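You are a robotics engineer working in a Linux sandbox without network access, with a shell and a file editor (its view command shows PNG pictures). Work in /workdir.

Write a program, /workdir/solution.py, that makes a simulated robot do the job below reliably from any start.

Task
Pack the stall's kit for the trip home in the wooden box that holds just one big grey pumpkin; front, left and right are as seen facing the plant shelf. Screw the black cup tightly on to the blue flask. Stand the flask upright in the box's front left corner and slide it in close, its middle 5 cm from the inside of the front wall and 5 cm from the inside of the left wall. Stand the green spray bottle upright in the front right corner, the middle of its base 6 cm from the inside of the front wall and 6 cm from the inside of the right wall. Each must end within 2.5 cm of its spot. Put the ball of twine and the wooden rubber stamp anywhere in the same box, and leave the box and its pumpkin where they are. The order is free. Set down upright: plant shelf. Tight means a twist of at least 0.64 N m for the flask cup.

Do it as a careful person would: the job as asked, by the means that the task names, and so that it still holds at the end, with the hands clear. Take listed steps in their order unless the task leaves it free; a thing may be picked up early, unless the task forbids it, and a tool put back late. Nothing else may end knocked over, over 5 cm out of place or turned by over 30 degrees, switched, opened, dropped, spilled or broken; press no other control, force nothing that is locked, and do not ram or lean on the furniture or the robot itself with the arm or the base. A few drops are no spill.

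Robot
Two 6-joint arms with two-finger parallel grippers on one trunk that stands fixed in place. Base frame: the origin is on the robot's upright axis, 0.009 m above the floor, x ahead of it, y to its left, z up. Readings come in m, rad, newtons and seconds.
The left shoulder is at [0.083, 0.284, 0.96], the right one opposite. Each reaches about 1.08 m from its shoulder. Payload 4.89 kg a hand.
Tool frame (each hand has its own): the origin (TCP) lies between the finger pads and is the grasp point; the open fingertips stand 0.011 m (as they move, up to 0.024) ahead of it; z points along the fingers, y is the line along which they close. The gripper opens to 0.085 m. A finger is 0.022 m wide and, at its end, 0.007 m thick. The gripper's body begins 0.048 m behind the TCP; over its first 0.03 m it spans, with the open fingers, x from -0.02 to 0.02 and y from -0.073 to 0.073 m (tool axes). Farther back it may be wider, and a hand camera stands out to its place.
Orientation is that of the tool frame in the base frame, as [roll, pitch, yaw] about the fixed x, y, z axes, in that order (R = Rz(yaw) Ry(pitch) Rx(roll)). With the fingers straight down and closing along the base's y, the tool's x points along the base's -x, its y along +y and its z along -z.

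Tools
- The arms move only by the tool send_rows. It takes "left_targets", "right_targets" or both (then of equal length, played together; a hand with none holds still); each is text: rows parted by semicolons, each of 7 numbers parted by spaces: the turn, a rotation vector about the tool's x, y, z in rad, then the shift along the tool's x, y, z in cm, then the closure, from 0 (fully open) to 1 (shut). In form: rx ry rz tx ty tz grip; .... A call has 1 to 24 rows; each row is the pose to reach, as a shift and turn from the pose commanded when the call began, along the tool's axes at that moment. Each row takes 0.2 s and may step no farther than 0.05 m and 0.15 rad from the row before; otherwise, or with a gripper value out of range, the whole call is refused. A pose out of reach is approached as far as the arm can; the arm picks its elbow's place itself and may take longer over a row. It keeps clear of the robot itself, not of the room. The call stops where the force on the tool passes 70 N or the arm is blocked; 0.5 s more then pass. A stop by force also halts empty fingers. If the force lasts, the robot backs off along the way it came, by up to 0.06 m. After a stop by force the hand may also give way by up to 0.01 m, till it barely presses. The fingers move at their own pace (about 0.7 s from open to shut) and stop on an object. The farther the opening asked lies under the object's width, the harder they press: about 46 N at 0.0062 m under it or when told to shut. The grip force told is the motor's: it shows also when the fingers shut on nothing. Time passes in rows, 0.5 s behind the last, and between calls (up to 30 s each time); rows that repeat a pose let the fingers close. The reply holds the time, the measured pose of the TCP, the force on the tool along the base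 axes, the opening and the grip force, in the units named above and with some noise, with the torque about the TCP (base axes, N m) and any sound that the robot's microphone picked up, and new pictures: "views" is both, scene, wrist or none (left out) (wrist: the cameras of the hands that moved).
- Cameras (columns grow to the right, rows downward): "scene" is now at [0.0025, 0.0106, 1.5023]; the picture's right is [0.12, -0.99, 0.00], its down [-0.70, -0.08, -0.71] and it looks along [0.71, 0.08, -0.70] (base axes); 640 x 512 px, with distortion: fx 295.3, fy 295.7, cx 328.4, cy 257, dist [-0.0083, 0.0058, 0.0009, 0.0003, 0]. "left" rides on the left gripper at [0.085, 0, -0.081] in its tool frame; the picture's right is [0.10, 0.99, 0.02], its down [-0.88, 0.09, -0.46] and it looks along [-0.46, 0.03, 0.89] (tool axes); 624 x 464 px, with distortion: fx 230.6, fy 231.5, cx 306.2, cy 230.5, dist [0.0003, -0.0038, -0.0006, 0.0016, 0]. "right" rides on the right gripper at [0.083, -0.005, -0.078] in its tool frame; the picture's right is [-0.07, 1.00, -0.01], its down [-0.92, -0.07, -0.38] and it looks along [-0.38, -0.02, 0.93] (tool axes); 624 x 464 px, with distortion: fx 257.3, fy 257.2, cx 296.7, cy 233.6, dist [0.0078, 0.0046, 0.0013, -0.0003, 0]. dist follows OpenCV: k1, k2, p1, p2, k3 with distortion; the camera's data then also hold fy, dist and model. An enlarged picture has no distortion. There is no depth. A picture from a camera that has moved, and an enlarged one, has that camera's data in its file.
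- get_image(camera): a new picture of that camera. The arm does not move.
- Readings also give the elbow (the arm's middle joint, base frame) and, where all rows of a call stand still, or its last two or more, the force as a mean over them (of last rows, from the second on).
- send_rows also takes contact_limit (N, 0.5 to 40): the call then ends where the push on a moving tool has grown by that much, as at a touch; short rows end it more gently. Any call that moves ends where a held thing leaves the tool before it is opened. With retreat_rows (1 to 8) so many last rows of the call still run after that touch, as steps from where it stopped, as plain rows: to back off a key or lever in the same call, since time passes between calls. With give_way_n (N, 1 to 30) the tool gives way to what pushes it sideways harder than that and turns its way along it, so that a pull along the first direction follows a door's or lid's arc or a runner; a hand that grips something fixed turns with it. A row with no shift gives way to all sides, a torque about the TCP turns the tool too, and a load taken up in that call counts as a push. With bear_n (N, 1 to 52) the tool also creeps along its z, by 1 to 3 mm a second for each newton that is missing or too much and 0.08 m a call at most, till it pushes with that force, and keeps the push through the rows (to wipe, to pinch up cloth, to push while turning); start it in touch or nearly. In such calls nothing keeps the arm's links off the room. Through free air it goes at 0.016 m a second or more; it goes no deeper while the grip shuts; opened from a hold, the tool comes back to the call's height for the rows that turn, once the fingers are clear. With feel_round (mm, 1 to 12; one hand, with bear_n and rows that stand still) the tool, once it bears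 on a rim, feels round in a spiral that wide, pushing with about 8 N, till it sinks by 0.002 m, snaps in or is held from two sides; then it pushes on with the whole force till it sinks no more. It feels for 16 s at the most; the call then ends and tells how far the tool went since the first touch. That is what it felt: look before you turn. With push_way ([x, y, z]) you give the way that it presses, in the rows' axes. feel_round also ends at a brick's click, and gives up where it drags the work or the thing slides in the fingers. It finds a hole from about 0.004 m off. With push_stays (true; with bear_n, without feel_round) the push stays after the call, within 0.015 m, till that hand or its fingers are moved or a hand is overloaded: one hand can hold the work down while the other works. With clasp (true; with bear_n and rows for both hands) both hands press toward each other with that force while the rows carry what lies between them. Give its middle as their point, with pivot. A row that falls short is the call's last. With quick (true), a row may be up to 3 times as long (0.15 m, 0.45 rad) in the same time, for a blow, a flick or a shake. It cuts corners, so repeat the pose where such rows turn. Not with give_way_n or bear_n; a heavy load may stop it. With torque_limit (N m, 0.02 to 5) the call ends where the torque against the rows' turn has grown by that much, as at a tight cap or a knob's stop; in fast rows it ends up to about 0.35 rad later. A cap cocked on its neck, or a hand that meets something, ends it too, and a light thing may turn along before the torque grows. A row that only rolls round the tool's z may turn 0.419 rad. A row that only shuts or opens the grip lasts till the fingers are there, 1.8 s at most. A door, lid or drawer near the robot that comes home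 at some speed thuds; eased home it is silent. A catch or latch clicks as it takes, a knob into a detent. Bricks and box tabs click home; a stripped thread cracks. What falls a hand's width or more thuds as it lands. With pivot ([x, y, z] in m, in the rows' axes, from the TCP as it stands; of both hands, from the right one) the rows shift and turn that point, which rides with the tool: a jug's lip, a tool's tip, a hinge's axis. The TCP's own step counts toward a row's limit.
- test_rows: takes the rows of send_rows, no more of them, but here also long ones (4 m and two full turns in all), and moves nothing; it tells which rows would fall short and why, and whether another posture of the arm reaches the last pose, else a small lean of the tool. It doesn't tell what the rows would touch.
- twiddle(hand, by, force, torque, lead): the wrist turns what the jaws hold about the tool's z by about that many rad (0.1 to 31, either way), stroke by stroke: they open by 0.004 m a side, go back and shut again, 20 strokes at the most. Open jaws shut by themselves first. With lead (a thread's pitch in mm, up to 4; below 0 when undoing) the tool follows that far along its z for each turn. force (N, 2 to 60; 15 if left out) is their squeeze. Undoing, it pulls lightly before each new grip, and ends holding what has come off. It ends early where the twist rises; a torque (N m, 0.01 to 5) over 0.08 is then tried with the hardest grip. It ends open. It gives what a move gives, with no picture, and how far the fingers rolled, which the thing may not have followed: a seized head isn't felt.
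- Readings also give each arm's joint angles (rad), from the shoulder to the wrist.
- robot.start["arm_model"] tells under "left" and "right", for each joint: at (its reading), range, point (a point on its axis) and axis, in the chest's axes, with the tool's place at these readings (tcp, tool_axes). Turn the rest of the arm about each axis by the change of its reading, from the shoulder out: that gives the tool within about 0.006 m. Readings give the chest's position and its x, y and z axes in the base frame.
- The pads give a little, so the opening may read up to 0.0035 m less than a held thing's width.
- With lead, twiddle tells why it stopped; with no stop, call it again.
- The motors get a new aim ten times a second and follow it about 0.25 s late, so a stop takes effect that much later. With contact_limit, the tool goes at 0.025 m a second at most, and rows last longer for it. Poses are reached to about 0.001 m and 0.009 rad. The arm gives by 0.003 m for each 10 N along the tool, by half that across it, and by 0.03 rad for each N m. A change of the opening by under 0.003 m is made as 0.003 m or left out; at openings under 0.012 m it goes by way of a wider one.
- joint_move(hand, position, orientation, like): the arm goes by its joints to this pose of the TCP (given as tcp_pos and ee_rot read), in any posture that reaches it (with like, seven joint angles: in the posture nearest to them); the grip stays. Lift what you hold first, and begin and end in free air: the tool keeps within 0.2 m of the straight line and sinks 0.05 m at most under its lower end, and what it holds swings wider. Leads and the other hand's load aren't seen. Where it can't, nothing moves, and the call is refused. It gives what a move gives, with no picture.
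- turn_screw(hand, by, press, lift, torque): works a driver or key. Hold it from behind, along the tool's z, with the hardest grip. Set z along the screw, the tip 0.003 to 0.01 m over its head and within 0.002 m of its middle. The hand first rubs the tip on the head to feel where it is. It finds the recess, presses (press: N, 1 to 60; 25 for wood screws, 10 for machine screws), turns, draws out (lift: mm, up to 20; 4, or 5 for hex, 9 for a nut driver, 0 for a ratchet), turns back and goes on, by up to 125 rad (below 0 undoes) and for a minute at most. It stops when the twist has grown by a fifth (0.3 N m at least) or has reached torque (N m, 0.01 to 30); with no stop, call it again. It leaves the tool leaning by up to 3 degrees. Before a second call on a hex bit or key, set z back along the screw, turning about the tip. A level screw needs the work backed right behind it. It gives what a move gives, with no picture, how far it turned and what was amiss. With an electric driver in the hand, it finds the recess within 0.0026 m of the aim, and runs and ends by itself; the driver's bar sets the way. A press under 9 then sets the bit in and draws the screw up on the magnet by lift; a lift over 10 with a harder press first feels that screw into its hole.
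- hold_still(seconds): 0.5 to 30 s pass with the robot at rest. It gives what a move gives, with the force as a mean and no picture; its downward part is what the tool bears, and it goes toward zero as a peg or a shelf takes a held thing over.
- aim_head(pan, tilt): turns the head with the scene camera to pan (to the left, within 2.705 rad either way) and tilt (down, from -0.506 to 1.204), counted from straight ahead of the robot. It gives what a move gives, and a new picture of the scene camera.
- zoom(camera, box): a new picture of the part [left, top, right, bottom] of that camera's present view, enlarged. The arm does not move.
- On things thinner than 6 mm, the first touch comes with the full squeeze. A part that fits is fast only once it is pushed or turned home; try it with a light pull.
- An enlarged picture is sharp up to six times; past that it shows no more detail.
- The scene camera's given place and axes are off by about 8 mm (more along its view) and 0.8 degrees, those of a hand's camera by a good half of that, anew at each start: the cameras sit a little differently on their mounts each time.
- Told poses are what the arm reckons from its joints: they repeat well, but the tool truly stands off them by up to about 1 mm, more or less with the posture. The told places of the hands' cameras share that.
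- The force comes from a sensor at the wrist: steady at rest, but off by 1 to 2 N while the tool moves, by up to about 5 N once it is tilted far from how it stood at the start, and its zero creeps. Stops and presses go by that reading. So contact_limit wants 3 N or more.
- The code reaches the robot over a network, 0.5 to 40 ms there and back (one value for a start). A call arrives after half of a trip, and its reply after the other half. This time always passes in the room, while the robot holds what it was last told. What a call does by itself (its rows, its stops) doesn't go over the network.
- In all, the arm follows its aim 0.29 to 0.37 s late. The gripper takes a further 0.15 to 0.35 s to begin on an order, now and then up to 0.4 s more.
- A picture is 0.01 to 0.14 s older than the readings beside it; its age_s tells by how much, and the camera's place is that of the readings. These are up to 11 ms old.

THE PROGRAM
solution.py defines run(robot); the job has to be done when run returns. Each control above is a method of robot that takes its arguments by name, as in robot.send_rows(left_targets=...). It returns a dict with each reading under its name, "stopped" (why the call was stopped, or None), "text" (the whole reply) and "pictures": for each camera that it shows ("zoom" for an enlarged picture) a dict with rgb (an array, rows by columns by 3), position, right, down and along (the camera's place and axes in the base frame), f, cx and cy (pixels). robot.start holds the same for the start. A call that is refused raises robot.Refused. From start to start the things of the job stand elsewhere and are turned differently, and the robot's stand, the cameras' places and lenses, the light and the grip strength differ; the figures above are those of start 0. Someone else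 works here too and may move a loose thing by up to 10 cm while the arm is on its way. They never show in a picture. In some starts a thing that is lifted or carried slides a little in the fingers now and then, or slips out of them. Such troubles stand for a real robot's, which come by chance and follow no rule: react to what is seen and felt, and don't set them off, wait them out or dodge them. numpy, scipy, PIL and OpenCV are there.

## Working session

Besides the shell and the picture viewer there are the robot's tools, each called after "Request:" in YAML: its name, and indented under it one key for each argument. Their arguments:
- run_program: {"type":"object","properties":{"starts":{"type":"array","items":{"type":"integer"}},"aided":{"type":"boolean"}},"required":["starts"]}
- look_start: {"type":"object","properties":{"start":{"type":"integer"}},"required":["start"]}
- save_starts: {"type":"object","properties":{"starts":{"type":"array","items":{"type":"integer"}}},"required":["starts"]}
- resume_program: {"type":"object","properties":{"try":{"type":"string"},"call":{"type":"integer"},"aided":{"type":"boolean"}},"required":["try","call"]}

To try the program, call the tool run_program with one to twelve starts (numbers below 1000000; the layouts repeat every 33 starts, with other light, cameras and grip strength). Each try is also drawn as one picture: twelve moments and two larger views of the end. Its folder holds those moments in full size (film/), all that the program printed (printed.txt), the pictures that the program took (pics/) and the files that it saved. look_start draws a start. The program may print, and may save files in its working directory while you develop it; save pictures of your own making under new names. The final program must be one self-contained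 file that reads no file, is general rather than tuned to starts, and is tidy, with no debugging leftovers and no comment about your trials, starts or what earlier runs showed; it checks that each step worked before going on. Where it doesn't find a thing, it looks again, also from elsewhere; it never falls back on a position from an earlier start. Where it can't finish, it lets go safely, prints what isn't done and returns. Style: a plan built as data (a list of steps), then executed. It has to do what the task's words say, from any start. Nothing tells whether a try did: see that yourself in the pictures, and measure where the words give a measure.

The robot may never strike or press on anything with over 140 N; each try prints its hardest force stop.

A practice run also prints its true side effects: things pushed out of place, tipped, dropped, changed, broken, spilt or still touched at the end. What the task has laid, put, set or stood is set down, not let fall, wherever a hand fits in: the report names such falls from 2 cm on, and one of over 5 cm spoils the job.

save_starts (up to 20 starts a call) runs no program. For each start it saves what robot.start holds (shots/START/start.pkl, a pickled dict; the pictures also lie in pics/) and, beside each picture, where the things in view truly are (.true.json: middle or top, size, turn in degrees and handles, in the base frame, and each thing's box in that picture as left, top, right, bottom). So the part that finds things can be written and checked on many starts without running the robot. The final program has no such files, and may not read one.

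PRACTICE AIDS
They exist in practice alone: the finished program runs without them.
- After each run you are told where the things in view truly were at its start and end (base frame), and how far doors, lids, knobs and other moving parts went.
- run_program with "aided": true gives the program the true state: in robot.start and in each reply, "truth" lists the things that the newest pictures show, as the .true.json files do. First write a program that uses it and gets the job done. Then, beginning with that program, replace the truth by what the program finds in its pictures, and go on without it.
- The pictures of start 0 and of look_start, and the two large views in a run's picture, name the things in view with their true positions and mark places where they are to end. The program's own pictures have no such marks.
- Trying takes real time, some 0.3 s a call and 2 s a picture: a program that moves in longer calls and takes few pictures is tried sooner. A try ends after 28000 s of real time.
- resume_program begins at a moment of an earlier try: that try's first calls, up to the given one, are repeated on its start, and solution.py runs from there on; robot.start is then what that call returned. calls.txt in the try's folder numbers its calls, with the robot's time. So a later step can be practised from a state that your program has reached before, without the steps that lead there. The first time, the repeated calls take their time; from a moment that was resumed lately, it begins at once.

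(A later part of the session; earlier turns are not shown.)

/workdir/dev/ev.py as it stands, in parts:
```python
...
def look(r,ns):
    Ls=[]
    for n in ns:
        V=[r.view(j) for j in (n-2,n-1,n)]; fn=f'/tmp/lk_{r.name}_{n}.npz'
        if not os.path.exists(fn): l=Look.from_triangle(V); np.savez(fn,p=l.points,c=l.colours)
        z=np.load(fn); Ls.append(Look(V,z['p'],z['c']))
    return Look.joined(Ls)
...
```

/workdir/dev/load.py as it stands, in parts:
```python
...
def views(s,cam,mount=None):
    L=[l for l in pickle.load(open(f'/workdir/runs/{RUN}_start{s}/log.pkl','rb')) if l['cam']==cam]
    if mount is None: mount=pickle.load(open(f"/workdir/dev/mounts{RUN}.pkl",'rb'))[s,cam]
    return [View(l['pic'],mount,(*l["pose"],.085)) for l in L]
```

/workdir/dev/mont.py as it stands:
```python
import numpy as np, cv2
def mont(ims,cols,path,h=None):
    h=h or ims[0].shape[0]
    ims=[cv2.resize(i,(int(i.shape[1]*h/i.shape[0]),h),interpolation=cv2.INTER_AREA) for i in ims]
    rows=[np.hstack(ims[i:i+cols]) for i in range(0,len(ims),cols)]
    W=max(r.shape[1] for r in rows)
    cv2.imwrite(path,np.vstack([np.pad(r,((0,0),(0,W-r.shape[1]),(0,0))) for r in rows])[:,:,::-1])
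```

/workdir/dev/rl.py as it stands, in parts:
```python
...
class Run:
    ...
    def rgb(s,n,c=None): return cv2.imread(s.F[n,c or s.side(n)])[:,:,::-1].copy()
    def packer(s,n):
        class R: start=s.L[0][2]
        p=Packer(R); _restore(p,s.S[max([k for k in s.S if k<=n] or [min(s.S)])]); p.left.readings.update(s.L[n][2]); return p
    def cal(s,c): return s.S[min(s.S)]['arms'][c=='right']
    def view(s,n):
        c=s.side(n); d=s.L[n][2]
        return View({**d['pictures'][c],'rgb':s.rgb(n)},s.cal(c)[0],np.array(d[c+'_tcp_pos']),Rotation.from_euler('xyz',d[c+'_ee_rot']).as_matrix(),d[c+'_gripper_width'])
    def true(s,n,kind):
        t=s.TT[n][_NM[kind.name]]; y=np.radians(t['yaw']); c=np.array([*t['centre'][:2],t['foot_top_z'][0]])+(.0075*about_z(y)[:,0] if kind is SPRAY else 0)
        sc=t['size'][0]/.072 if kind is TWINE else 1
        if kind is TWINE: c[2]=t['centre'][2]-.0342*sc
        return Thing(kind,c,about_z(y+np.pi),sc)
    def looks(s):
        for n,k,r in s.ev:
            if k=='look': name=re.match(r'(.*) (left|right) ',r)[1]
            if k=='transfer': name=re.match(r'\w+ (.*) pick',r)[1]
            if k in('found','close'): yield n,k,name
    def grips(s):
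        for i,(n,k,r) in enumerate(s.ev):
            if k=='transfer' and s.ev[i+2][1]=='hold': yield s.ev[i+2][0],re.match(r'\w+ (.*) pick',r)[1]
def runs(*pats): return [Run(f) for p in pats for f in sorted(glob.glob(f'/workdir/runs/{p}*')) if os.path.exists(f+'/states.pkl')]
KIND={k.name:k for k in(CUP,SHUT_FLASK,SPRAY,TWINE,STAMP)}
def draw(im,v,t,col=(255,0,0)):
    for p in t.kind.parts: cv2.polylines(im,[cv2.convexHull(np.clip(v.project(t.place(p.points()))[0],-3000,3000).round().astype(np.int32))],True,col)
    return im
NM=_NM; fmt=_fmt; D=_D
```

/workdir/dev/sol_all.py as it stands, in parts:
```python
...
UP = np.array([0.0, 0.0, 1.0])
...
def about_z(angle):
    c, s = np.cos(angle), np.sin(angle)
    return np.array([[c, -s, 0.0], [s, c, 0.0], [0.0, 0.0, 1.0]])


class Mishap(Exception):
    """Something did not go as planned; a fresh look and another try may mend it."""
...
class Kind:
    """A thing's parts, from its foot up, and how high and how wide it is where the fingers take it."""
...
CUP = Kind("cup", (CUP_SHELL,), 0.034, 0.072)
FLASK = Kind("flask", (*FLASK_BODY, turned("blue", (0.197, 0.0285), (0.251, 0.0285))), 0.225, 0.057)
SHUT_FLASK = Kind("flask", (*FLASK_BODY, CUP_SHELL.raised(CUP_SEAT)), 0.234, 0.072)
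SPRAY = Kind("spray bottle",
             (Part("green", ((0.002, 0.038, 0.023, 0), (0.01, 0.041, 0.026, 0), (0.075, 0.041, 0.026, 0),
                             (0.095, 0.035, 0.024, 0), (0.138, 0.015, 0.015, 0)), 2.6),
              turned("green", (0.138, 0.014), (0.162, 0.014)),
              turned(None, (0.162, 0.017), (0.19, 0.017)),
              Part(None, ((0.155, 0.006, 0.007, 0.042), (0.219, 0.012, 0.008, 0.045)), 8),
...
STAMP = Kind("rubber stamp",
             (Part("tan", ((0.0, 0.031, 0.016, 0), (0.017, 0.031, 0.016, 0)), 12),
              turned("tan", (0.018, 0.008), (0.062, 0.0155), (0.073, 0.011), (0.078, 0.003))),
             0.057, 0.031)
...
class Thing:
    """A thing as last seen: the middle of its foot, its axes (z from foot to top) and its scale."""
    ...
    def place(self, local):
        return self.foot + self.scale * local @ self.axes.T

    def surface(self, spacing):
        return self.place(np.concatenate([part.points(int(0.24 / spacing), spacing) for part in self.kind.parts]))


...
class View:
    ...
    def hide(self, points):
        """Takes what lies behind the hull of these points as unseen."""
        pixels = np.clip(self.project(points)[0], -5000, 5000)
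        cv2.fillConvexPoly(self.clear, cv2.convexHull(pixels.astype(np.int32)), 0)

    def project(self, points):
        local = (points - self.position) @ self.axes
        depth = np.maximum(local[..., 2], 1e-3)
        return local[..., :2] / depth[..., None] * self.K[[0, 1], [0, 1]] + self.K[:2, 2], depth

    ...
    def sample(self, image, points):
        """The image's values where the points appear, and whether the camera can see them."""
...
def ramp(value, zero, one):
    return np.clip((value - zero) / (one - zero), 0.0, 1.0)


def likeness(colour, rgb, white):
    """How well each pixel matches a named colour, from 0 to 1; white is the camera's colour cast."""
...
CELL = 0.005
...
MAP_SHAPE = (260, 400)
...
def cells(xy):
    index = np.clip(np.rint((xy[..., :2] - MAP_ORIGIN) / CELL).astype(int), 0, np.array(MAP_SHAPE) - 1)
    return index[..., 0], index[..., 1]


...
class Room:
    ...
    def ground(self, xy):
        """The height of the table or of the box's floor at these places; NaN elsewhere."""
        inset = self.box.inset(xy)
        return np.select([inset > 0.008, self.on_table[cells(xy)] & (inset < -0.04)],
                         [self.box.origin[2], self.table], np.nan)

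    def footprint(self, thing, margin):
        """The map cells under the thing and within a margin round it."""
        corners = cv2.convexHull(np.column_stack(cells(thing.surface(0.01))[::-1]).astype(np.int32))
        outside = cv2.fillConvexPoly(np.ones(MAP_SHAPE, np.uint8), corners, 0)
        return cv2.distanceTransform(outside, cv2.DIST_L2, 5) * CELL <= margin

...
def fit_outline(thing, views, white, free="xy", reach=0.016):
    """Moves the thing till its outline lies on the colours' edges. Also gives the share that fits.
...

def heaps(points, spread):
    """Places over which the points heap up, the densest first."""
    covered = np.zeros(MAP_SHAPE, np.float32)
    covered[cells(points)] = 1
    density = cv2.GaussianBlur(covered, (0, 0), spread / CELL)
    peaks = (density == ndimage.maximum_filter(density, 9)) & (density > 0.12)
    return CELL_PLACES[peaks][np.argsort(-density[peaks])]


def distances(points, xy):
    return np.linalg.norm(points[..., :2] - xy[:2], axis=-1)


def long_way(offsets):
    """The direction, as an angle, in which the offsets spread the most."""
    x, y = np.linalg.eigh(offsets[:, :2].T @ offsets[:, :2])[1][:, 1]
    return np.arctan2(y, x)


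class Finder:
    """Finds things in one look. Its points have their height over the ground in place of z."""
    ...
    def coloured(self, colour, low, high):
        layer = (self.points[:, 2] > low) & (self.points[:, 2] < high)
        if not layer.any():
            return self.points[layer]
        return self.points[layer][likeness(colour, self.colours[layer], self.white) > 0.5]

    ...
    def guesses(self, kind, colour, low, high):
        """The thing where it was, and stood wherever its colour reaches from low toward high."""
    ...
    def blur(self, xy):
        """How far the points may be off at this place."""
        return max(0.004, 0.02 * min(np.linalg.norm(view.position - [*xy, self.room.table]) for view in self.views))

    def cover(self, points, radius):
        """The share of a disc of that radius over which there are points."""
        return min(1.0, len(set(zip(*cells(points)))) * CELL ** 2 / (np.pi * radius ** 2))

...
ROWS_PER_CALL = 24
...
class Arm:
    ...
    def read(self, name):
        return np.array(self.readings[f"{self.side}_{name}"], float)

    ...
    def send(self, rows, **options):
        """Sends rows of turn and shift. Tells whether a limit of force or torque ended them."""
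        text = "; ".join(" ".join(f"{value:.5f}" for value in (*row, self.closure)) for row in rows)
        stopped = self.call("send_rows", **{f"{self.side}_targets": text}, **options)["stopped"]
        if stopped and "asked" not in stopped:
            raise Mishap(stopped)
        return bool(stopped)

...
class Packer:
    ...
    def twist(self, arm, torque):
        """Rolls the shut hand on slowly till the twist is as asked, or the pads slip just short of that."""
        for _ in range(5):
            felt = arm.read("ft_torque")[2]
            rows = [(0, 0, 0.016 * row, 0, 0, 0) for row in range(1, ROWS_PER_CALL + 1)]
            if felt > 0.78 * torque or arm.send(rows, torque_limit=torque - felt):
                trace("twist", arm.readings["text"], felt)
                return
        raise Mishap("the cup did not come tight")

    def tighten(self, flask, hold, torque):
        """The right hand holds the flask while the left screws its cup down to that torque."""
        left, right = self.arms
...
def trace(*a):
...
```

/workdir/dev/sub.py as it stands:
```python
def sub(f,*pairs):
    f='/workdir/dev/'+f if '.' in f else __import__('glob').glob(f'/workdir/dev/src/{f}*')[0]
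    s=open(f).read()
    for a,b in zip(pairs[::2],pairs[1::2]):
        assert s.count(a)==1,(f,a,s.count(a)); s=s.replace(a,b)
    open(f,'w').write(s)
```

View /tmp/a.png

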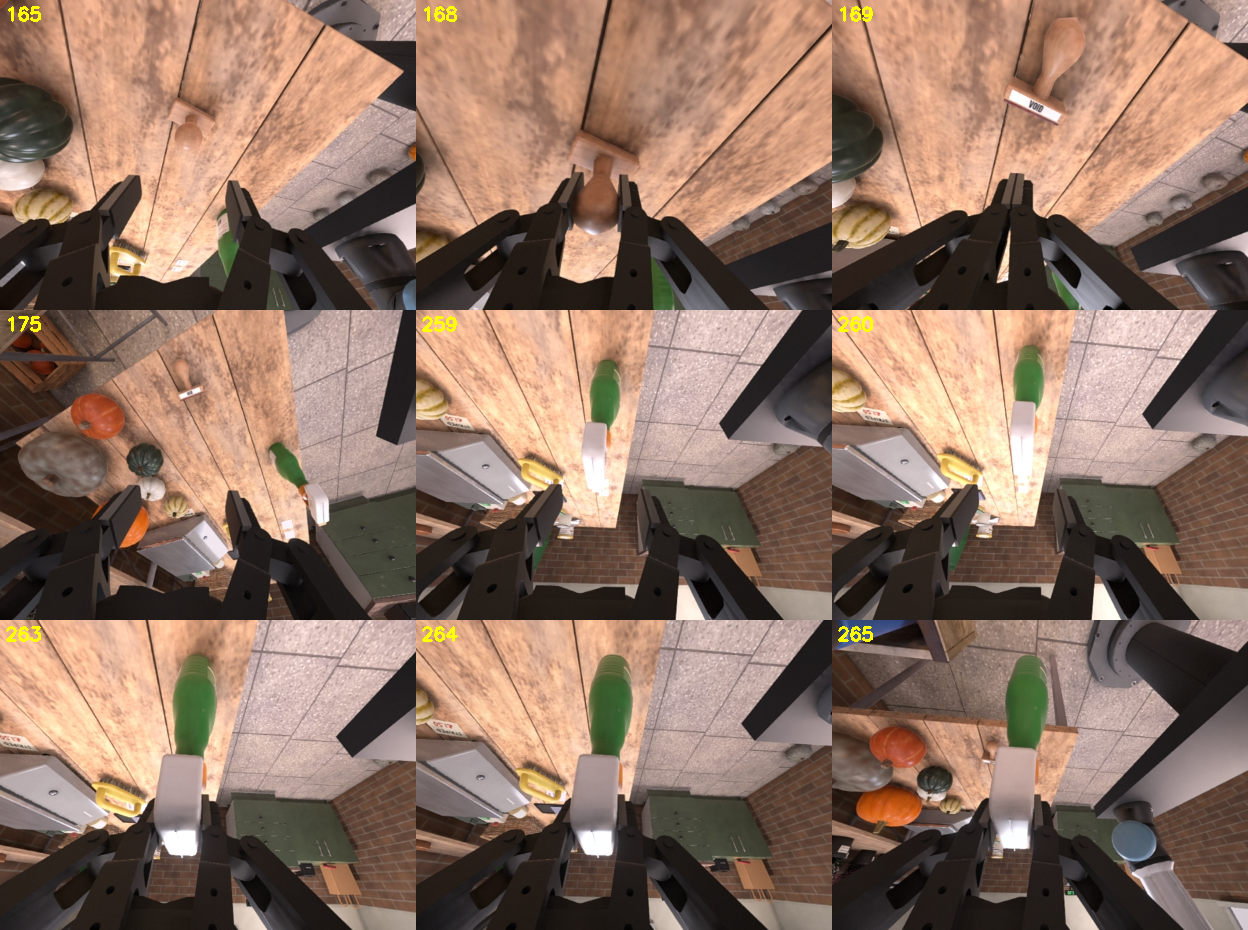

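```bash
cd /workdir/dev
python - <<'EOF'
from rl import *
for nm in('ball of twine','rubber stamp','cup'):
    o=nm
    for r in runs('009','011'):
        for i,(n,k,s) in enumerate(r.ev):
            if k=='transfer' and f' {nm} pick' in s:
                h=[e for e in r.ev[i+1:i+4] if e[1]=='hold']
                if h:
                    n=h[0][0]; c=s.split()[0]; d=r.L[n][2]; ask=85*(1-float(r.L[n][1][c+'_targets'].split()[-1]))
                    o+=f" | {1e3*r.TT[n][NM[nm]]['size'][0]:.0f} a{ask:.0f} w{1e3*d[c+'_gripper_width']:.1f} f{d[c+'_grip_force']:.0f}" if 'twine' in nm else f" {1e3*d[c+'_gripper_width']:.1f}"
    print(o)
r=Run('011_start3'); print(r.TT[300]['plant mister'],r.TT[300]['rubber stamp'])
EOF
grep -vE "candidate" ../runs/011_start5/dbg.txt | awk '/^\[149 /,/^\[167 /' | cut -c1-160 | tail -12; grep -vE "candidate" ../runs/011_start8/dbg.txt | awk '/^\[54 /,/^\[78 /' | cut -c1-160 | tail -19; grep -h twist ../runs/011_start5/dbg.txt | cut -c1-500
```

```text
ball of twine | 69 a50 w55.4 f30 | 77 a55 w60.5 f32 | 77 a56 w60.7 f26 | 77 a55 w58.0 f18 | 76 a56 w58.8 f14 | 76 a55 w58.4 f15 | 73 a53 w56.1 f8 | 74 a53 w57.3 f10 | 74 a54 w59.2 f13 | 68 a50 w54.4 f22 | 77 a56 w59.2 f18 | 76 a55 w56.8 f9 | 76 a55 w55.2 f27 | 76 a55 w56.8 f8 | 71 a52 w55.1 f20 | 71 a51 w54.1 f18 | 77 a57 w59.2 f12 | 75 a54 w58.5 f14 | 75 a54 w60.0 f18
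rubber stamp 31.0 30.7 30.8 30.8 30.8 30.7 29.5 30.8 30.8 30.4 30.4 31.3 30.8 30.4
cup 73.1 72.7 72.8 73.6 73.5 72.8 73.2 72.4 73.6 72.8 73.2 73.2 73.7
{'name': 'plant mister', 'centre': [0.763, -0.187, 0.748], 'size': [0.099, 0.052, 0.225], 'yaw': 135.0, 'tilt': 95, 'foot_top_z': [0.711, 0.785]} {'name': 'rubber stamp', 'centre': [0.63, 0.158, 0.772], 'size': [0.062, 0.032, 0.078], 'yaw': 174.0, 'tilt': 89, 'foot_top_z': [0.756, 0.789], 'handles': [[0.627, 0.136, 0.773]]}
[149 380s] found <ball of twine [0.651 0.15  0.77 ] s1.04 err [ 1.5 -1.1]>
[149 380s] costs 0.895 1.471
[149 380s] transfer right ball of twine pick [0.651 0.15  0.804 1.047 0.   ] put [ 0.869 -0.255  0.773  1.047  0.   ] cost 0.9
[156 398s] close <ball of twine [0.65 0.15 0.77] s1.06 err [ 0.1 -0.6]>
[156 398s] blocked 0
[159 406s] hold right 0.055 27.3 [-3.  -1.4  8.6]
   TRUE twine ball [0.651, 0.151, 0.805] -> [0.65, 0.151, 0.82] tilt 0 yaw 15.0
   !! [160] stopped in row 2 (right hand): the held thing left the tool; the commanded pose is now the measured one []
[160 407s] mishap stopped in row 2 (right hand): the held thing left the tool; the commanded pose is now the measured one
   TRUE twine ball [0.65, 0.151, 0.82] -> [0.65, 0.151, 0.805] tilt 0 yaw 15.0
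[163 412s] look ball of twine right [0.625 0.106 1.1   1.047 0.2  ] 0.042
[167 420s] found <ball of twine [0.65  0.151 0.77 ] s1.05 err [0.5 0. ]>
[59 136s] close <cup [0.508 0.296 0.766] s1.00 err [0.2 0.2]>
[59 136s] blocked 0
[62 143s] hold left 0.073 72.7 [ 0.1 -0.1  0.9]
   TRUE flask cup [0.509, 0.296, 0.8] -> [0.508, 0.296, 0.849] tilt 0 yaw -89.0
[63 146s] hold left 0.073 72.7 [ 0.2  0.1 -0.9]
[63 146s] slide 0.002
   TRUE flask cup [0.508, 0.296, 0.849] -> [0.544, 0.184, 1.083] tilt 0 yaw -94.0
[64 150s] hold left 0.072 67.8 [ 0.1 -0.8 -0.7]
[64 150s] slide 0.002
[64 150s] under <flask [0.547 0.176 0.766] s1.00 err [ 3.1 -8.4]> 0.327
[64 150s] mishap the flask is not where it was
   TRUE flask cup [0.545, 0.184, 1.083] -> [0.509, 0.296, 0.874] tilt 0 yaw -94.0
   TRUE flask cup [0.509, 0.296, 0.874] -> [0.509, 0.296, 0.815] tilt 0 yaw -94.0
   TRUE flask cup [0.509, 0.296, 0.815] -> [0.508, 0.297, 0.8] tilt 0 yaw -94.0
[70 164s] look flask left [ 0.531  0.198  1.096 -0.785  0.   ] 0.006
[74 173s] found <flask [0.545 0.183 0.766] s1.00 err [ 1.4 -0.5]>
[74 173s] bench 0.796
[74 173s] look cup left [ 0.471  0.334  1.096 -0.785  0.   ] 0.006
[78 181s] found <cup [0.509 0.297 0.766] s1.00 err [ 0.9 -0.5]>
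[90 240s] twiddle left_tcp_pos: [0.6795, 0.1273, 1.0033] | left_ee_rot: [3.136, 0.002, 2.215] | left_force: [-0.3, -0.4, -0.1] | left_mean force: [-0.2, -0.04, -0.36] | left_ft_torque: [0.04, -0.05, -0.01] | left_gripper_width: 0.0851 | left_grip_force: 0.1 | fingers rolled: 5.672 | strokes: 6 | stopped: the twist at the wrist rose to the torque asked for [ 0.75 -1.17 -0.21]
[93 249s] twist left_tcp_pos: [0.6796, 0.1271, 1.0035] | left_ee_rot: [3.137, 0.002, 1.857] | left_force: [-0.9, -1.4, 0.4] | left_ft_torque: [0.1, 0.0, 0.86] | left_gripper_width: 0.0736 | left_grip_force: 75.1 0.860
```

```bash
cd /workdir/dev && python - <<'EOF'
from sub import sub
sub('80','''        for _ in range(5):
            felt = arm.read("ft_torque")[2]
            rows = [(0, 0, 0.016 * row, 0, 0, 0) for row in range(1, ROWS_PER_CALL + 1)]
            if felt > 0.78 * torque or arm.send(rows, torque_limit=torque - felt):
                trace("twist", arm.readings["text"], felt)
                return
        raise Mishap("the cup did not come tight")
''','''        rows = [(0, 0, 0.016 * row, 0, 0, 0) for row in range(1, ROWS_PER_CALL + 1)]
        for _ in range(5):
            if arm.send(rows, torque_limit=max(torque - arm.read("ft_torque")[2], 0.1)):
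                trace("twist", arm.readings["text"])
                return
        if arm.read("ft_torque")[2] < 0.75 * torque:
            raise Mishap("the cup did not come tight")
''')
from rl import *
ims=[]
for r in runs('011'):
    for n,k,s in r.ev:
        if k=='under':
            p=r.packer(n); v=r.view(n); fl=p.room.things['flask']; cup=r.true(n,CUP); v.hide(replace(cup,scale=1.08).surface(.01))
            f,sh=fit_outline(fl,[v],r.cal('left')[1]); im=draw(v.rgb.copy(),v,f); m=(255*likeness('blue',v.rgb,r.cal('left')[1])).astype(np.uint8)
            u=tuple(map(float,v.project(fl.middle)[0])); a=np.vstack([cv2.getRectSubPix(x,(130,130),u) for x in(im,np.dstack([m,m,255-v.clear]))]); ims.append(cv2.resize(a,None,fx=1.4,fy=1.4)); print(r.name,s,round(sh,2))
cv2.imwrite('/tmp/a.png',np.hstack(ims)[:,:,::-1])
EOF
```

```text
011_start16 <flask [0.563 0.151 0.756] s1.00 err [-0.5  0.2]> 0.667 0.69
011_start3 <flask [0.516 0.139 0.757] s1.00 err [-0.5  0.7]> 1.000 0.99
011_start5 <flask [0.68  0.126 0.77 ] s1.00 err [-1.   0.3]> 1.000 1.0
011_start7 <flask [0.532 0.151 0.766] s1.00 err [0.  0.4]> 0.639 0.64
011_start8 <flask [0.547 0.176 0.766] s1.00 err [ 3.1 -8.4]> 0.327 0.33
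011_start8 <flask [0.544 0.184 0.766] s1.00 err [0.2 0.3]> 0.479 0.43
011_start9 <flask [0.556 0.198 0.762] s1.00 err [-0.8  0.5]> 0.818 0.82
```

View /tmp/a.png

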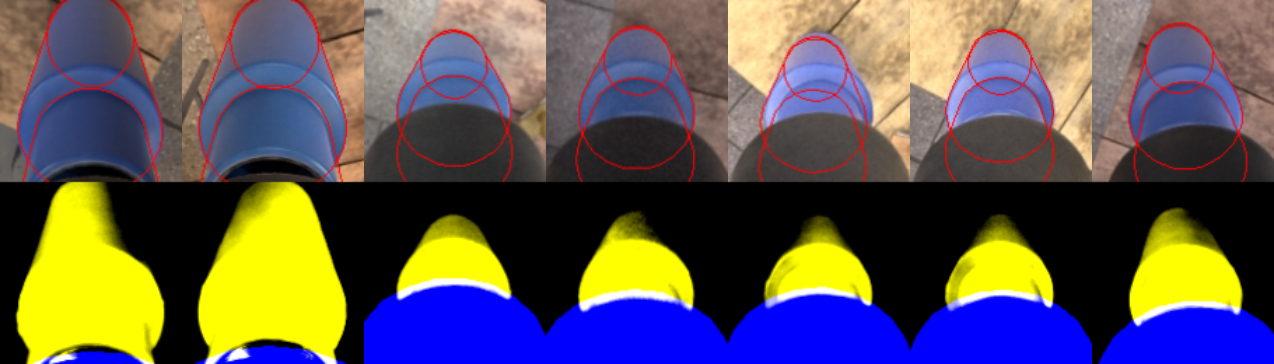

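```bash
cd /workdir/dev && cat > t_under.py <<'EOF'
from ev import *
for reach in(.016,.007):
  o=f'reach {reach}:'; worst=0
  for r in runs(*sys.argv[1:]):
    for n in [n for n,k,s in r.ev if k=='under'] or [g[0]+2 for g in r.grips() if g[1]=='cup']:
        p=r.packer(n); v=r.view(n); fl=p.room.things['flask']; v.hide(replace(r.true(n,CUP),scale=1.08).surface(.01))
        f,s=fit_outline(fl,[v],r.cal('left')[1],reach=reach); o+=f' {s:.2f}/{1e3*distances(f.foot,r.true(n,FLASK).foot):.1f}'
        for d in ([.012,0],[0,-.012],[.02,0],[-.03,0],[0,.05],[.07,.05],[0,-.04],[.04,0]):
            g=replace(fl,foot=fl.foot+[*d,0]); f,s=fit_outline(g,[v],r.cal('left')[1],reach=reach)
            if distances(f.foot,g.foot)<.006: worst=max(worst,s)
  print(o,'| worst false accept',round(worst,2))
EOF
python t_under.py 009 011; python - <<'EOF'
from sub import sub
sub('30','ramp(np.abs(hue - 220), 45, 25) * ramp(sat, 0.22, 0.45)','ramp(np.abs(hue - 228), 55, 32) * ramp(sat, 0.1, 0.36)')
EOF
python t_under.py 009 011; python ev.py flask 009 011_start[15789] | cut -c1-200
```

```text
reach 0.016: 0.96/1.1 0.91/0.2 1.00/0.5 0.57/0.2 0.98/0.3 0.85/1.5 0.69/0.5 0.99/0.8 1.00/1.0 0.64/0.5 0.33/7.5 0.43/0.2 0.82/1.0 | worst false accept 0.39
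reach 0.007: 0.96/1.0 0.90/0.2 1.00/0.5 0.57/0.2 0.98/0.3 0.83/1.4 0.69/0.6 0.99/0.8 1.00/1.0 0.66/0.5 0.37/0.8 0.37/0.3 0.83/1.0 | worst false accept 0.4
reach 0.016: 1.00/0.3 0.98/0.4 1.00/1.3 0.66/0.4 0.97/0.4 0.98/0.7 0.76/0.4 0.99/1.1 1.00/1.9 0.87/0.5 0.96/0.9 0.94/0.4 0.99/1.4 | worst false accept 0.37
reach 0.007: 1.00/0.3 0.98/0.4 1.00/1.2 0.66/0.4 0.97/0.4 0.98/0.6 0.77/0.4 0.99/1.1 1.00/1.9 0.89/0.5 0.94/0.9 0.93/0.5 0.99/1.4 | worst false accept 0.36
009/1 flask: s:3.0/1 f:3.1/0 f:2.9/1 c:2.4/2 c:1.5/0 f:3.1/1 c:3.2/1 f:2.9/1 | false 0.65@86
009/15 flask: s:2.7/1 f:3.1/1 f:2.7/0 c:2.5/3 c:2.1/1 f:3.2/1 c:3.3/1 f:3.0/0 | false 0.23@87
009/2 flask: s:2.9/1 f:3.2/2 f:2.7/0 c:2.3/2 c:2.0/1 f:2.9/2 c:3.0/2 f:2.7/1 | false 0.59@87
009/21 flask: s:3.2/0 f:3.3/0 f:2.3/1 c:2.3/4 c:1.7/1 f:3.2/1 c:3.2/1 f:2.9/0 | false 0.97@87
009/4 flask: s:3.0/1 f:3.1/3 f:2.8/1 c:2.3/4 c:2.2/2 f:3.1/1 c:3.1/2 f:2.9/2 | false 0.85@88
009/44 flask: s:2.7/1 f:3.1/1 f:2.7/1 c:2.5/3 c:2.2/0 f:2.8/0 c:3.3/0 f:3.0/1 | false 0.59@88
011/16 flask: s:3.1/0 f:3.2/1 f:2.2/1 c:2.3/1 c:1.6/1 f:2.9/1 c:3.1/0 f:2.7/1 f:2.8/1 | false 0.77@87
011/5 flask: s:2.6/2 f:3.1/2 f:2.6/1 c:2.4/3 c:2.1/1 f:3.0/1 c:3.1/0 f:2.7/1 f:2.7/1 | false 0.72@87
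011/7 flask: s:2.8/0 f:3.1/1 f:2.9/1 c:2.7/2 c:2.0/1 f:3.0/1 c:3.1/1 f:2.8/1 f:2.5/0 | false 0.00@254
011/8 flask: s:2.8/1 f:3.1/1 f:3.1/1 f:2.8/1 c:2.3/3 c:1.5/1 f:3.0/0 c:3.0/2 f:3.1/1 f:2.8/2 | false 0.00@248
011/9 flask: s:3.0/1 f:3.0/2 f:2.8/2 c:2.1/6 c:2.1/1 f:2.9/1 c:3.2/1 f:2.9/2 f:2.6/1 | false 0.83@88
```

```bash
cd /workdir/dev && cp -r src /tmp/src_bak2 && python - <<'EOF'
from sub import sub
sub('15','''TWINE = Kind(''','''FALLEN_SPRAY = replace(SPRAY, grip_height=0.169, grip_width=0.034)
TWINE = Kind(''',
'''    @property
    def radius(self):
        return max(ring[1] + abs(ring[3]) for part in self.parts for ring in part.rings)

''','',
'''CUP_SEAT = 0.199
''','''FINGERTIP = 0.026
CUP_SEAT = 0.199
''',
'''    @property
    def yaw(self):
        return np.arctan2(self.axes[1, 0], self.axes[0, 0])
''','''    @property
    def yaw(self):
        """The direction in which it is long, seen from above."""
        x, y, _ = self.axes[:, 0 if self.upright else 2]
        return np.arctan2(y, x)

    @property
    def sided(self):
        """Whether the fingers have to close across that direction."""
        return self.kind.flat_sided or not self.upright

    @property
    def bottom(self):
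        return self.surface(0.02)[:, 2].min()

    @property
    def radius(self):
        return distances(self.surface(0.02), self.grip_point).max()
''','''        return self.place(UP * self.kind.grip_height)
''','''        x, y, z = self.place(UP * self.kind.grip_height)
        return np.array([x, y, max(z, self.bottom + FINGERTIP)])
''','''    def surface(self, spacing):
        return self.place(np.concatenate([part.points(int(0.24 / spacing), spacing) for part in self.kind.parts]))
''','''    def surface(self, spacing, colour=None):
        """Points all over it, or over its parts of one colour."""
        parts = [part for part in self.kind.parts if colour in (None, part.colour)]
        return self.place(np.concatenate([part.points(round(0.24 / spacing), spacing) for part in parts]))

    def resting_at(self, height):
        return replace(self, foot=self.foot + (height - self.bottom) * UP)
''')
sub('10','''class Mishap(Exception):''','''def distances(points, xy):
    """How far the points lie from a place, seen from above."""
    return np.linalg.norm(points[..., :2] - xy[:2], axis=-1)


def ramp(value, zero, one):
    return np.clip((value - zero) / (one - zero), 0.0, 1.0)


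class Mishap(Exception):''')
sub('30','''def ramp(value, zero, one):
    return np.clip((value - zero) / (one - zero), 0.0, 1.0)


''','')
sub('50','''def distances(points, xy):
    return np.linalg.norm(points[..., :2] - xy[:2], axis=-1)


''','',
'''    free names what may change: x, y, z, the turn about the upright (t) and the scale (s).
    """
    slots = ["xyzts".index(letter) for letter in free]''','''    free names what may change: x, y, z, the turn about the upright (t) and the slope of its length (s).
    """
    slots = ["xyzts".index(letter) for letter in free]''',
'''        return replace(thing, foot=thing.foot + change[:3], scale=thing.scale + 10 * change[4],
                       axes=about_z(20 * change[3]) @ thing.axes)
''','''        turn = Rotation.from_rotvec(20 * about_z(thing.yaw) @ [0.0, change[4], change[3]])
        return replace(thing, foot=thing.foot + change[:3], axes=turn.as_matrix() @ thing.axes)
''',
'''    def cups(self):
        for guess in self.guesses(CUP, "black", 0.025, 0.08):
            cup, share = self.fit(guess)
            yield cup, share / 0.4
''','''    def lying(self, kind, colour, points):
        """The thing on its side, in the ways that fit these points of that colour; the best way first."""
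        model = Thing(kind, np.zeros(3), np.eye(3))
        skin = cKDTree(model.surface(0.003, colour))
        points = points[::len(points) // 150 + 1]
        middle, fits = skin.data.mean(0), []
        for roll in (np.pi / 2, -np.pi / 2)[:1 + kind.flat_sided]:
            side = replace(model, axes=Rotation.from_euler("zy", [roll, np.pi / 2]).as_matrix()).resting_at(0.0)

            def posed(values, side=side):
                axes = about_z(20 * values[2]) @ side.axes
                return replace(side, foot=np.append(values[:2] - (axes @ middle)[:2], side.foot[2]), axes=axes)

            def misses(values, posed=posed):
                thing = posed(values)
                return skin.query((points - thing.foot) @ thing.axes)[0]

            for heading in long_way(points - points.mean(0)) + np.arange(4) * np.pi / 2:
                fit = least_squares(misses, [*points.mean(0)[:2], heading / 20], loss="cauchy", f_scale=0.005,
                                    x_scale=0.01, max_nfev=20)
                fits.append((fit.cost, posed(fit.x)))
        things = [thing for _, thing in sorted(fits, key=lambda fit: fit[0])]
        return [thing.resting_at(self.room.ground(thing.middle)) for thing in things
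                if np.isfinite(self.room.ground(thing.middle))]

    def fallen(self, kind, colour):
        """The thing on its side wherever its colour lies low, with the share of its outline that fits."""
        points = self.coloured(colour, 0.012, 0.3)
        for xy in heaps(points, 0.4 * kind.height)[:3]:
            near = points[distances(points, xy) < 0.75 * kind.height]
            if len(near) >= 60 and 0.035 < np.percentile(near[:, 2], 90) < 0.15:
                for guess in self.lying(kind, colour, near)[:4]:
                    thing, share = self.fit(self.fit(guess, "xyt")[0], "xyzts")
                    yield thing, share * (abs(thing.bottom - guess.bottom) < 0.015)

    def cups(self):
        for guess in self.guesses(CUP, "black", 0.025, 0.08):
            cup, share = self.fit(guess)
            yield cup, share / 0.4
        for cup, share in self.fallen(CUP, "black"):
            yield cup, share / 0.5
''','''                yield flask, share / 0.3
''','''                yield flask, share / 0.35
        for kind in (FLASK, SHUT_FLASK):
            for flask, share in self.fallen(kind, "blue"):
                yield flask, share / 0.45
''','''                yield bottle, share / 0.42
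''','''                yield bottle, share / 0.42
        for bottle, share in self.fallen(FALLEN_SPRAY, "green"):
            yield bottle, share / 0.45
''','''(len(near) / (len(near) + stray)) ** 2 / 0.45)
''','''(len(near) / (len(near) + stray)) ** 2 / 0.5)
        yield from self.fallen_stamps()

    def fallen_stamps(self):
        """Low tan heaps that have the shape of the stamp on its side and stand free."""
        raised = self.points[self.points[:, 2] > 0.012]
        for xy in heaps(self.coloured("tan", 0.018, 0.04), 0.016)[:12]:
            near = raised[(distances(raised, xy) < 0.055) & (raised[:, 2] < 0.1)]
            if len(near) < 100 or not 0.02 < np.median(near[:, 2]) < 0.038:
                continue
            for stamp in self.lying(STAMP, "tan", near)[:1]:
                skin = stamp.resting_at(0.0).surface(0.003)
                around = self.points[self.room.footprint(stamp, 0.018)[cells(self.points)]]
                on_skin = cKDTree(skin).query(around)[0] < 0.6 * self.blur(xy) + 0.001
                high = around[:, 2] > 0.012
                shown = self.cover(around[on_skin & high], 0.027)
                yield stamp, shown * (np.sum(on_skin & high) / max(1, high.sum())) ** 2 / 0.5
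''')
EOF
cat > t_ly.py <<'EOF'
from ev import *
# t_ly.py kindword run a b [step]: best candidates per look, drawn
name=[k for k in KIND if sys.argv[1] in k][0]; r=Run(sys.argv[2]); a,b=map(int,sys.argv[3:5]); ims=[]; o=''
for n,k,nm in [l for l in r.looks() if a<=l[0]<=b][::int((sys.argv[5:] or [1])[0])]:
    p=r.packer(n); L=look(r,[n]); F=Finder(p.room,L,r.cal(r.side(n))[1]); T=r.TT[n][NM[name]]; c0=np.array(T['centre']); t0=time.time()
    C=sorted({CUP.name:F.cups,FLASK.name:F.flasks,SPRAY.name:F.bottles,TWINE.name:F.balls,STAMP.name:F.stamps}[name](),key=lambda c:-c[1])
    good=[c for c in C if distances(c[0].middle,c0)<.025 and c[0].upright==(T['tilt']<18)]; bad=max([c[1] for c in C if not any(c is g for g in good)]+[0]); v=L.views[0]
    vis=v.sample(v.clear,c0)[1]
    if not vis and not good and bad<.6: continue
    o+=f' | {n}{k[0]} '+(f'{good[0][1]:.1f} e{1e3*distances(good[0][0].middle,c0):.0f} y{np.degrees(good[0][0].yaw):.0f} t{np.degrees(np.arccos(good[0][0].axes[2,2])):.0f}' if good else '-')+(f' F{bad:.1f}' if bad>.5 else '')+(f' {time.time()-t0:.0f}s' if time.time()-t0>3 else '')
    im=v.rgb.copy()
    if C: draw(im,v,C[0][0])
    w=int(np.clip(1.5*KIND[name].height*v.K[0,0]/v.project(c0)[1],90,400)); im=cv2.resize(cv2.getRectSubPix(im,(w,w),tuple(map(float,np.clip(v.project(c0)[0],0,[623,463])))),(200,200)); ims.append(cv2.putText(im,str(n),(2,14),0,.5,(255,255,0)))
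print(o); ims=ims[:18]; ims+=[0*ims[0]]*(-len(ims)%6)
cv2.imwrite(f'/tmp/{sys.argv[1]}.png',np.vstack([np.hstack(ims[i:i+6]) for i in range(0,len(ims),6)])[:,:,::-1])
EOF
python t_ly.py stamp 011_start3 170 510; python t_ly.py bottle 011_start3 270 560
```

```text
 | 175f 1.5 e5 y-85 t90 F0.7 | 179f 1.6 e1 y-96 t90 | 183f 1.3 e3 y-101 t90 F0.7 | 188f 1.5 e2 y-101 t90 | 192f 1.2 e12 y-109 t90 F0.7 | 196f 0.7 e21 y24 t90 | 201f 1.0 e6 y68 t90 | 205f 1.6 e3 y-99 t90 | 221f - F1.1 | 230f - F1.5 | 253f - F0.9 | 260c - F0.6 | 273f - F0.7 | 277f - F0.7 | 299f 1.6 e2 y-94 t90 F0.9 | 303f 1.6 e4 y-97 t90 | 313f - | 318f 1.6 e1 y-95 t90 | 322f - F1.7 | 326f - F0.9 | 334f 1.4 e24 y151 t90 | 351f - F1.1 | 360f - | 385f 1.3 e7 y-93 t90 F0.5 | 389f - F0.7 | 393f 1.6 e3 y-97 t90 | 397f 1.9 e2 y-100 t90 | 403f 1.6 e2 y-96 t90 | 407f 1.0 e1 y-98 t90 | 412f 1.6 e4 y-96 t90 F0.5 | 416f 1.6 e2 y-96 t90 F0.8 | 420f 1.4 e11 y-89 t90 | 424f 1.6 e4 y-89 t90 F1.0 | 432f - F0.6 | 450f - | 455f - | 482f - F1.0
 | 273f - | 277f - | 281f - | 285f - | 290f - | 295f - | 299f - | 308f - | 360f - | 385f - | 389f - | 397f - | 416f - | 420f - | 428f - | 450f 1.7 e9 y45 t97 | 460f - | 464f - | 512f - | 516f - | 520f - | 525f - | 529f 1.7 e9 y45 t96 | 533f - | 537f -
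```

View /tmp/stamp.png

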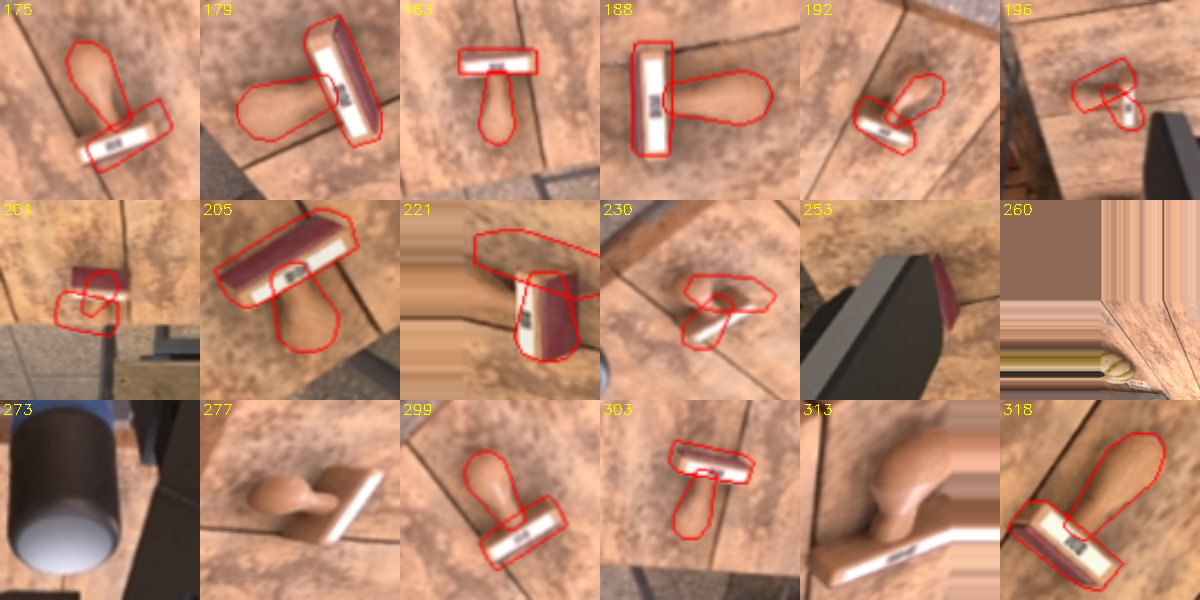

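View /tmp/bottle.png

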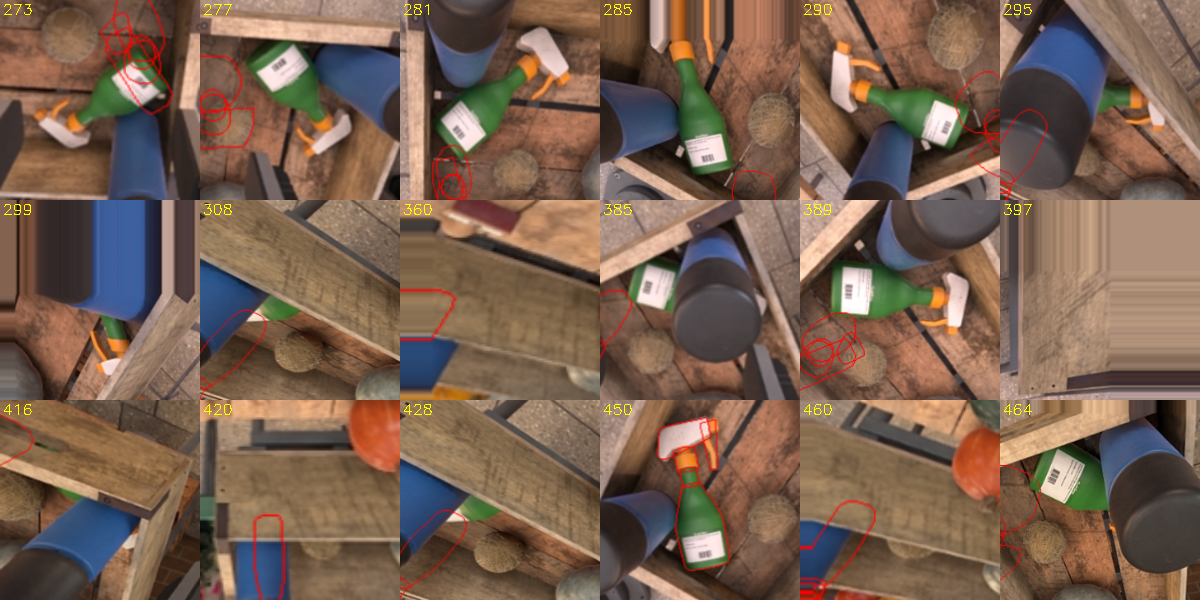

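```bash
cd /workdir/dev && python - <<'EOF'
from sub import sub
sub('50','0.035 < np.percentile(near[:, 2], 90) < 0.15','0.022 < np.percentile(near[:, 2], 90) < 0.15')
EOF
python t_ly.py bottle 011_start3 270 560; time python fp.py stamp .8 009_start[124] 011_start[57]
```

```text
 | 273f - | 277f - | 281f - | 285f - | 290f - | 295f - | 299f - | 308f - | 360f - | 385f - | 389f - | 397f - | 416f - | 420f - | 428f - | 450f 1.7 e9 y45 t97 | 460f - | 464f - | 512f - | 516f - | 520f - | 525f - | 529f 1.7 e9 y45 t96 | 533f - | 537f -
24
real	0m39.791s
user	0m52.398s
sys	0m5.064s
```

View /tmp/fp.png

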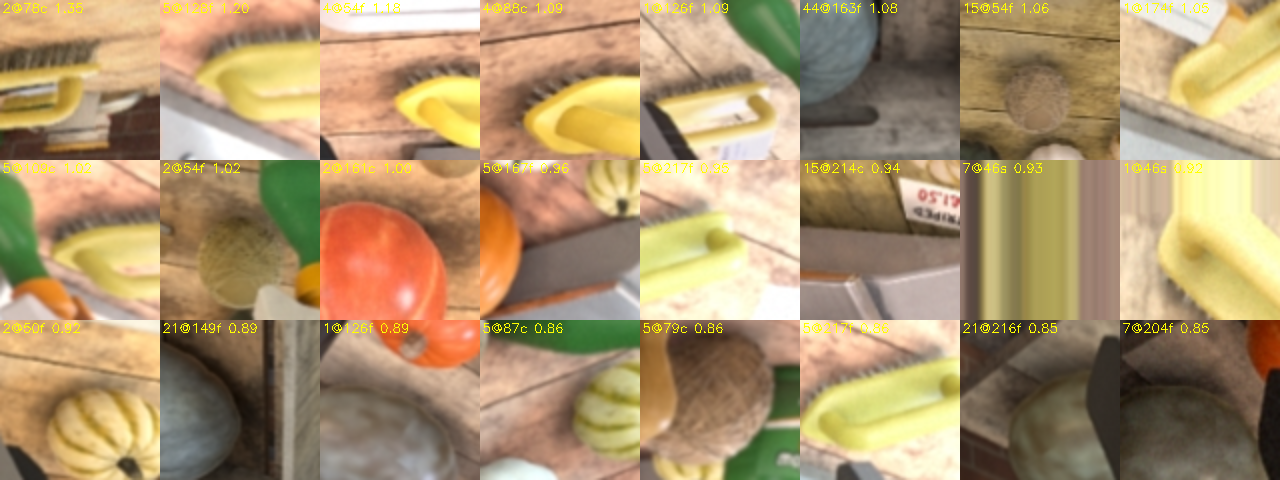

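```bash
cd /workdir/dev && python - <<'EOF'
from ev import *
r=Run('011_start3')
for n in (273,281,285,389):
    p=r.packer(n); F=Finder(p.room,look(r,[n]),r.cal(r.side(n))[1]); P=F.coloured('green',.012,.3)
    print(n,len(P),heaps(P,.09)[:3].tolist(),heaps(P,.022)[:2].tolist(),np.percentile(P[:,2],[50,90]))
EOF
```

```text
Traceback (most recent call last):
  File "<stdin>", line 1, in <module>
  File "/workdir/dev/ev.py", line 3, in <module>
    kinds=[k for k in KIND if any(w in k for w in sys.argv[1].split(','))]
                                                  ~~~~~~~~^^^
IndexError: list index out of range
```

```bash
cd /workdir/dev && python - <<'EOF'
from sub import sub
sub('ev.py',"sys.argv[1].split(',')","(sys.argv+[''])[1].split(',')")
sub('50','''def heaps(points, spread):
    """Places over which the points heap up, the densest first."""''','''def heaps(points, spread, apart=0.02):
    """Places over which the points heap up, the densest first."""''',
'ndimage.maximum_filter(density, 9)','ndimage.maximum_filter(density, 2 * round(apart / CELL) + 1)',
'heaps(points, 0.4 * kind.height)[:3]','heaps(points, 0.022, kind.height / 2)[:4]',
'''            if len(near) < 100 or not 0.02 < np.median(near[:, 2]) < 0.038:
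                continue
            for stamp in self.lying(STAMP, "tan", near)[:1]:
                skin = stamp.resting_at(0.0).surface(0.003)
                around = self.points[self.room.footprint(stamp, 0.018)[cells(self.points)]]
                on_skin = cKDTree(skin).query(around)[0] < 0.6 * self.blur(xy) + 0.001
                high = around[:, 2] > 0.012
                shown = self.cover(around[on_skin & high], 0.027)
                yield stamp, shown * (np.sum(on_skin & high) / max(1, high.sum())) ** 2 / 0.5
''','''            if len(near) < 100 or not 0.02 < np.median(near[:, 2]) < 0.038 or self.blur(xy) > 0.0098:
                continue
            for stamp in self.lying(STAMP, "tan", near)[:1]:
                wide, tight = (self.room.footprint(stamp, margin) for margin in (0.022, 0.008))
                around = raised[wide[cells(raised)]]
                fitting = cKDTree(stamp.resting_at(0.0).surface(0.003)).query(around)[0] < 0.7 * self.blur(xy)
                free = ramp(bare[wide & ~tight].mean(), 0.35, 0.7)
                yield stamp, self.cover(around[fitting], 0.027) * (fitting.sum() / (len(around) + 1)) ** 2 * free / 0.5
''','''        raised = self.points[self.points[:, 2] > 0.012]
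        for xy in heaps(self.coloured("tan", 0.018''','''        raised = self.points[self.points[:, 2] > 0.012]
        bare = np.zeros(MAP_SHAPE, bool)
        bare[cells(self.points[self.points[:, 2] < 0.008])] = True
        for xy in heaps(self.coloured("tan", 0.018''')
EOF
python t_ly.py bottle 011_start3 270 560; python t_ly.py stamp 011_start3 170 430;  python fp.py stamp .6 009_start[124] 011_start[57]
```

```text
 | 273f 1.5 e9 y44 t94 | 277f 1.6 e8 y45 t95 | 281f 1.7 e9 y44 t94 | 285f 1.8 e9 y44 t97 | 290f 1.7 e9 y45 t95 | 295f 0.7 e12 y49 t88 | 299f - | 308f 0.3 e24 y-84 t94 | 360f - | 385f - | 389f 1.6 e9 y45 t95 | 397f - | 416f - | 420f - | 428f 0.3 e25 y-84 t94 | 450f 1.7 e9 y45 t97 | 460f - | 464f 0.8 e11 y47 t94 | 512f 1.4 e8 y45 t94 F0.8 | 516f 1.6 e9 y44 t94 | 520f 1.5 e11 y44 t94 | 525f 1.8 e9 y45 t95 | 529f 1.7 e9 y45 t96 | 533f 0.4 e15 y-99 t95 | 537f -
 | 175f 1.5 e5 y-85 t90 | 179f 1.6 e1 y-96 t90 | 183f 1.2 e3 y-101 t90 F0.7 | 188f 1.3 e2 y-101 t90 | 192f 1.2 e12 y-109 t90 F0.7 | 196f - | 201f - | 205f 1.6 e3 y-99 t90 | 221f - | 230f - | 260c - F0.6 | 277f - | 299f 1.6 e2 y-94 t90 | 303f 1.6 e4 y-97 t90 | 313f - | 318f 1.5 e1 y-95 t90 | 322f - | 334f - | 351f - F1.1 | 360f - | 385f 1.3 e7 y-93 t90 | 393f 1.6 e3 y-97 t90 | 397f 1.7 e2 y-100 t90 | 403f 1.6 e2 y-96 t90 | 407f 0.9 e1 y-98 t90 | 412f 1.5 e4 y-96 t90 | 416f - | 420f - | 424f - F0.8bash:  4049 Segmentation fault         python fp.py stamp .6 009_start[124] 011_start[57]
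```

```bash
cd /workdir/dev && python -X faulthandler fp.py stamp .6 009_start[124] 011_start[57] 2>&1 | head -20 | cut -c1-200; python -c "import scipy,cv2,numpy,sys;print(scipy.__version__,cv2.__version__,numpy.__version__,sys.version)"
```

```text
Fatal Python error: Segmentation fault

Current thread 0x00007fa384b01780 (most recent call first):
  File "/workdir/dev/fp.py", line 14 in <module>

Extension modules: numpy._core._multiarray_umath, numpy.linalg._umath_linalg, scipy._lib._ccallback_c, numpy.random._common, numpy.random.bit_generator, numpy.random._bounded_integers, numpy.random._p
1.16.1 4.12.0 2.3.5 3.13.15 (main, Aug  5 2026, 12:25:43) [GCC 15.3.0]
```

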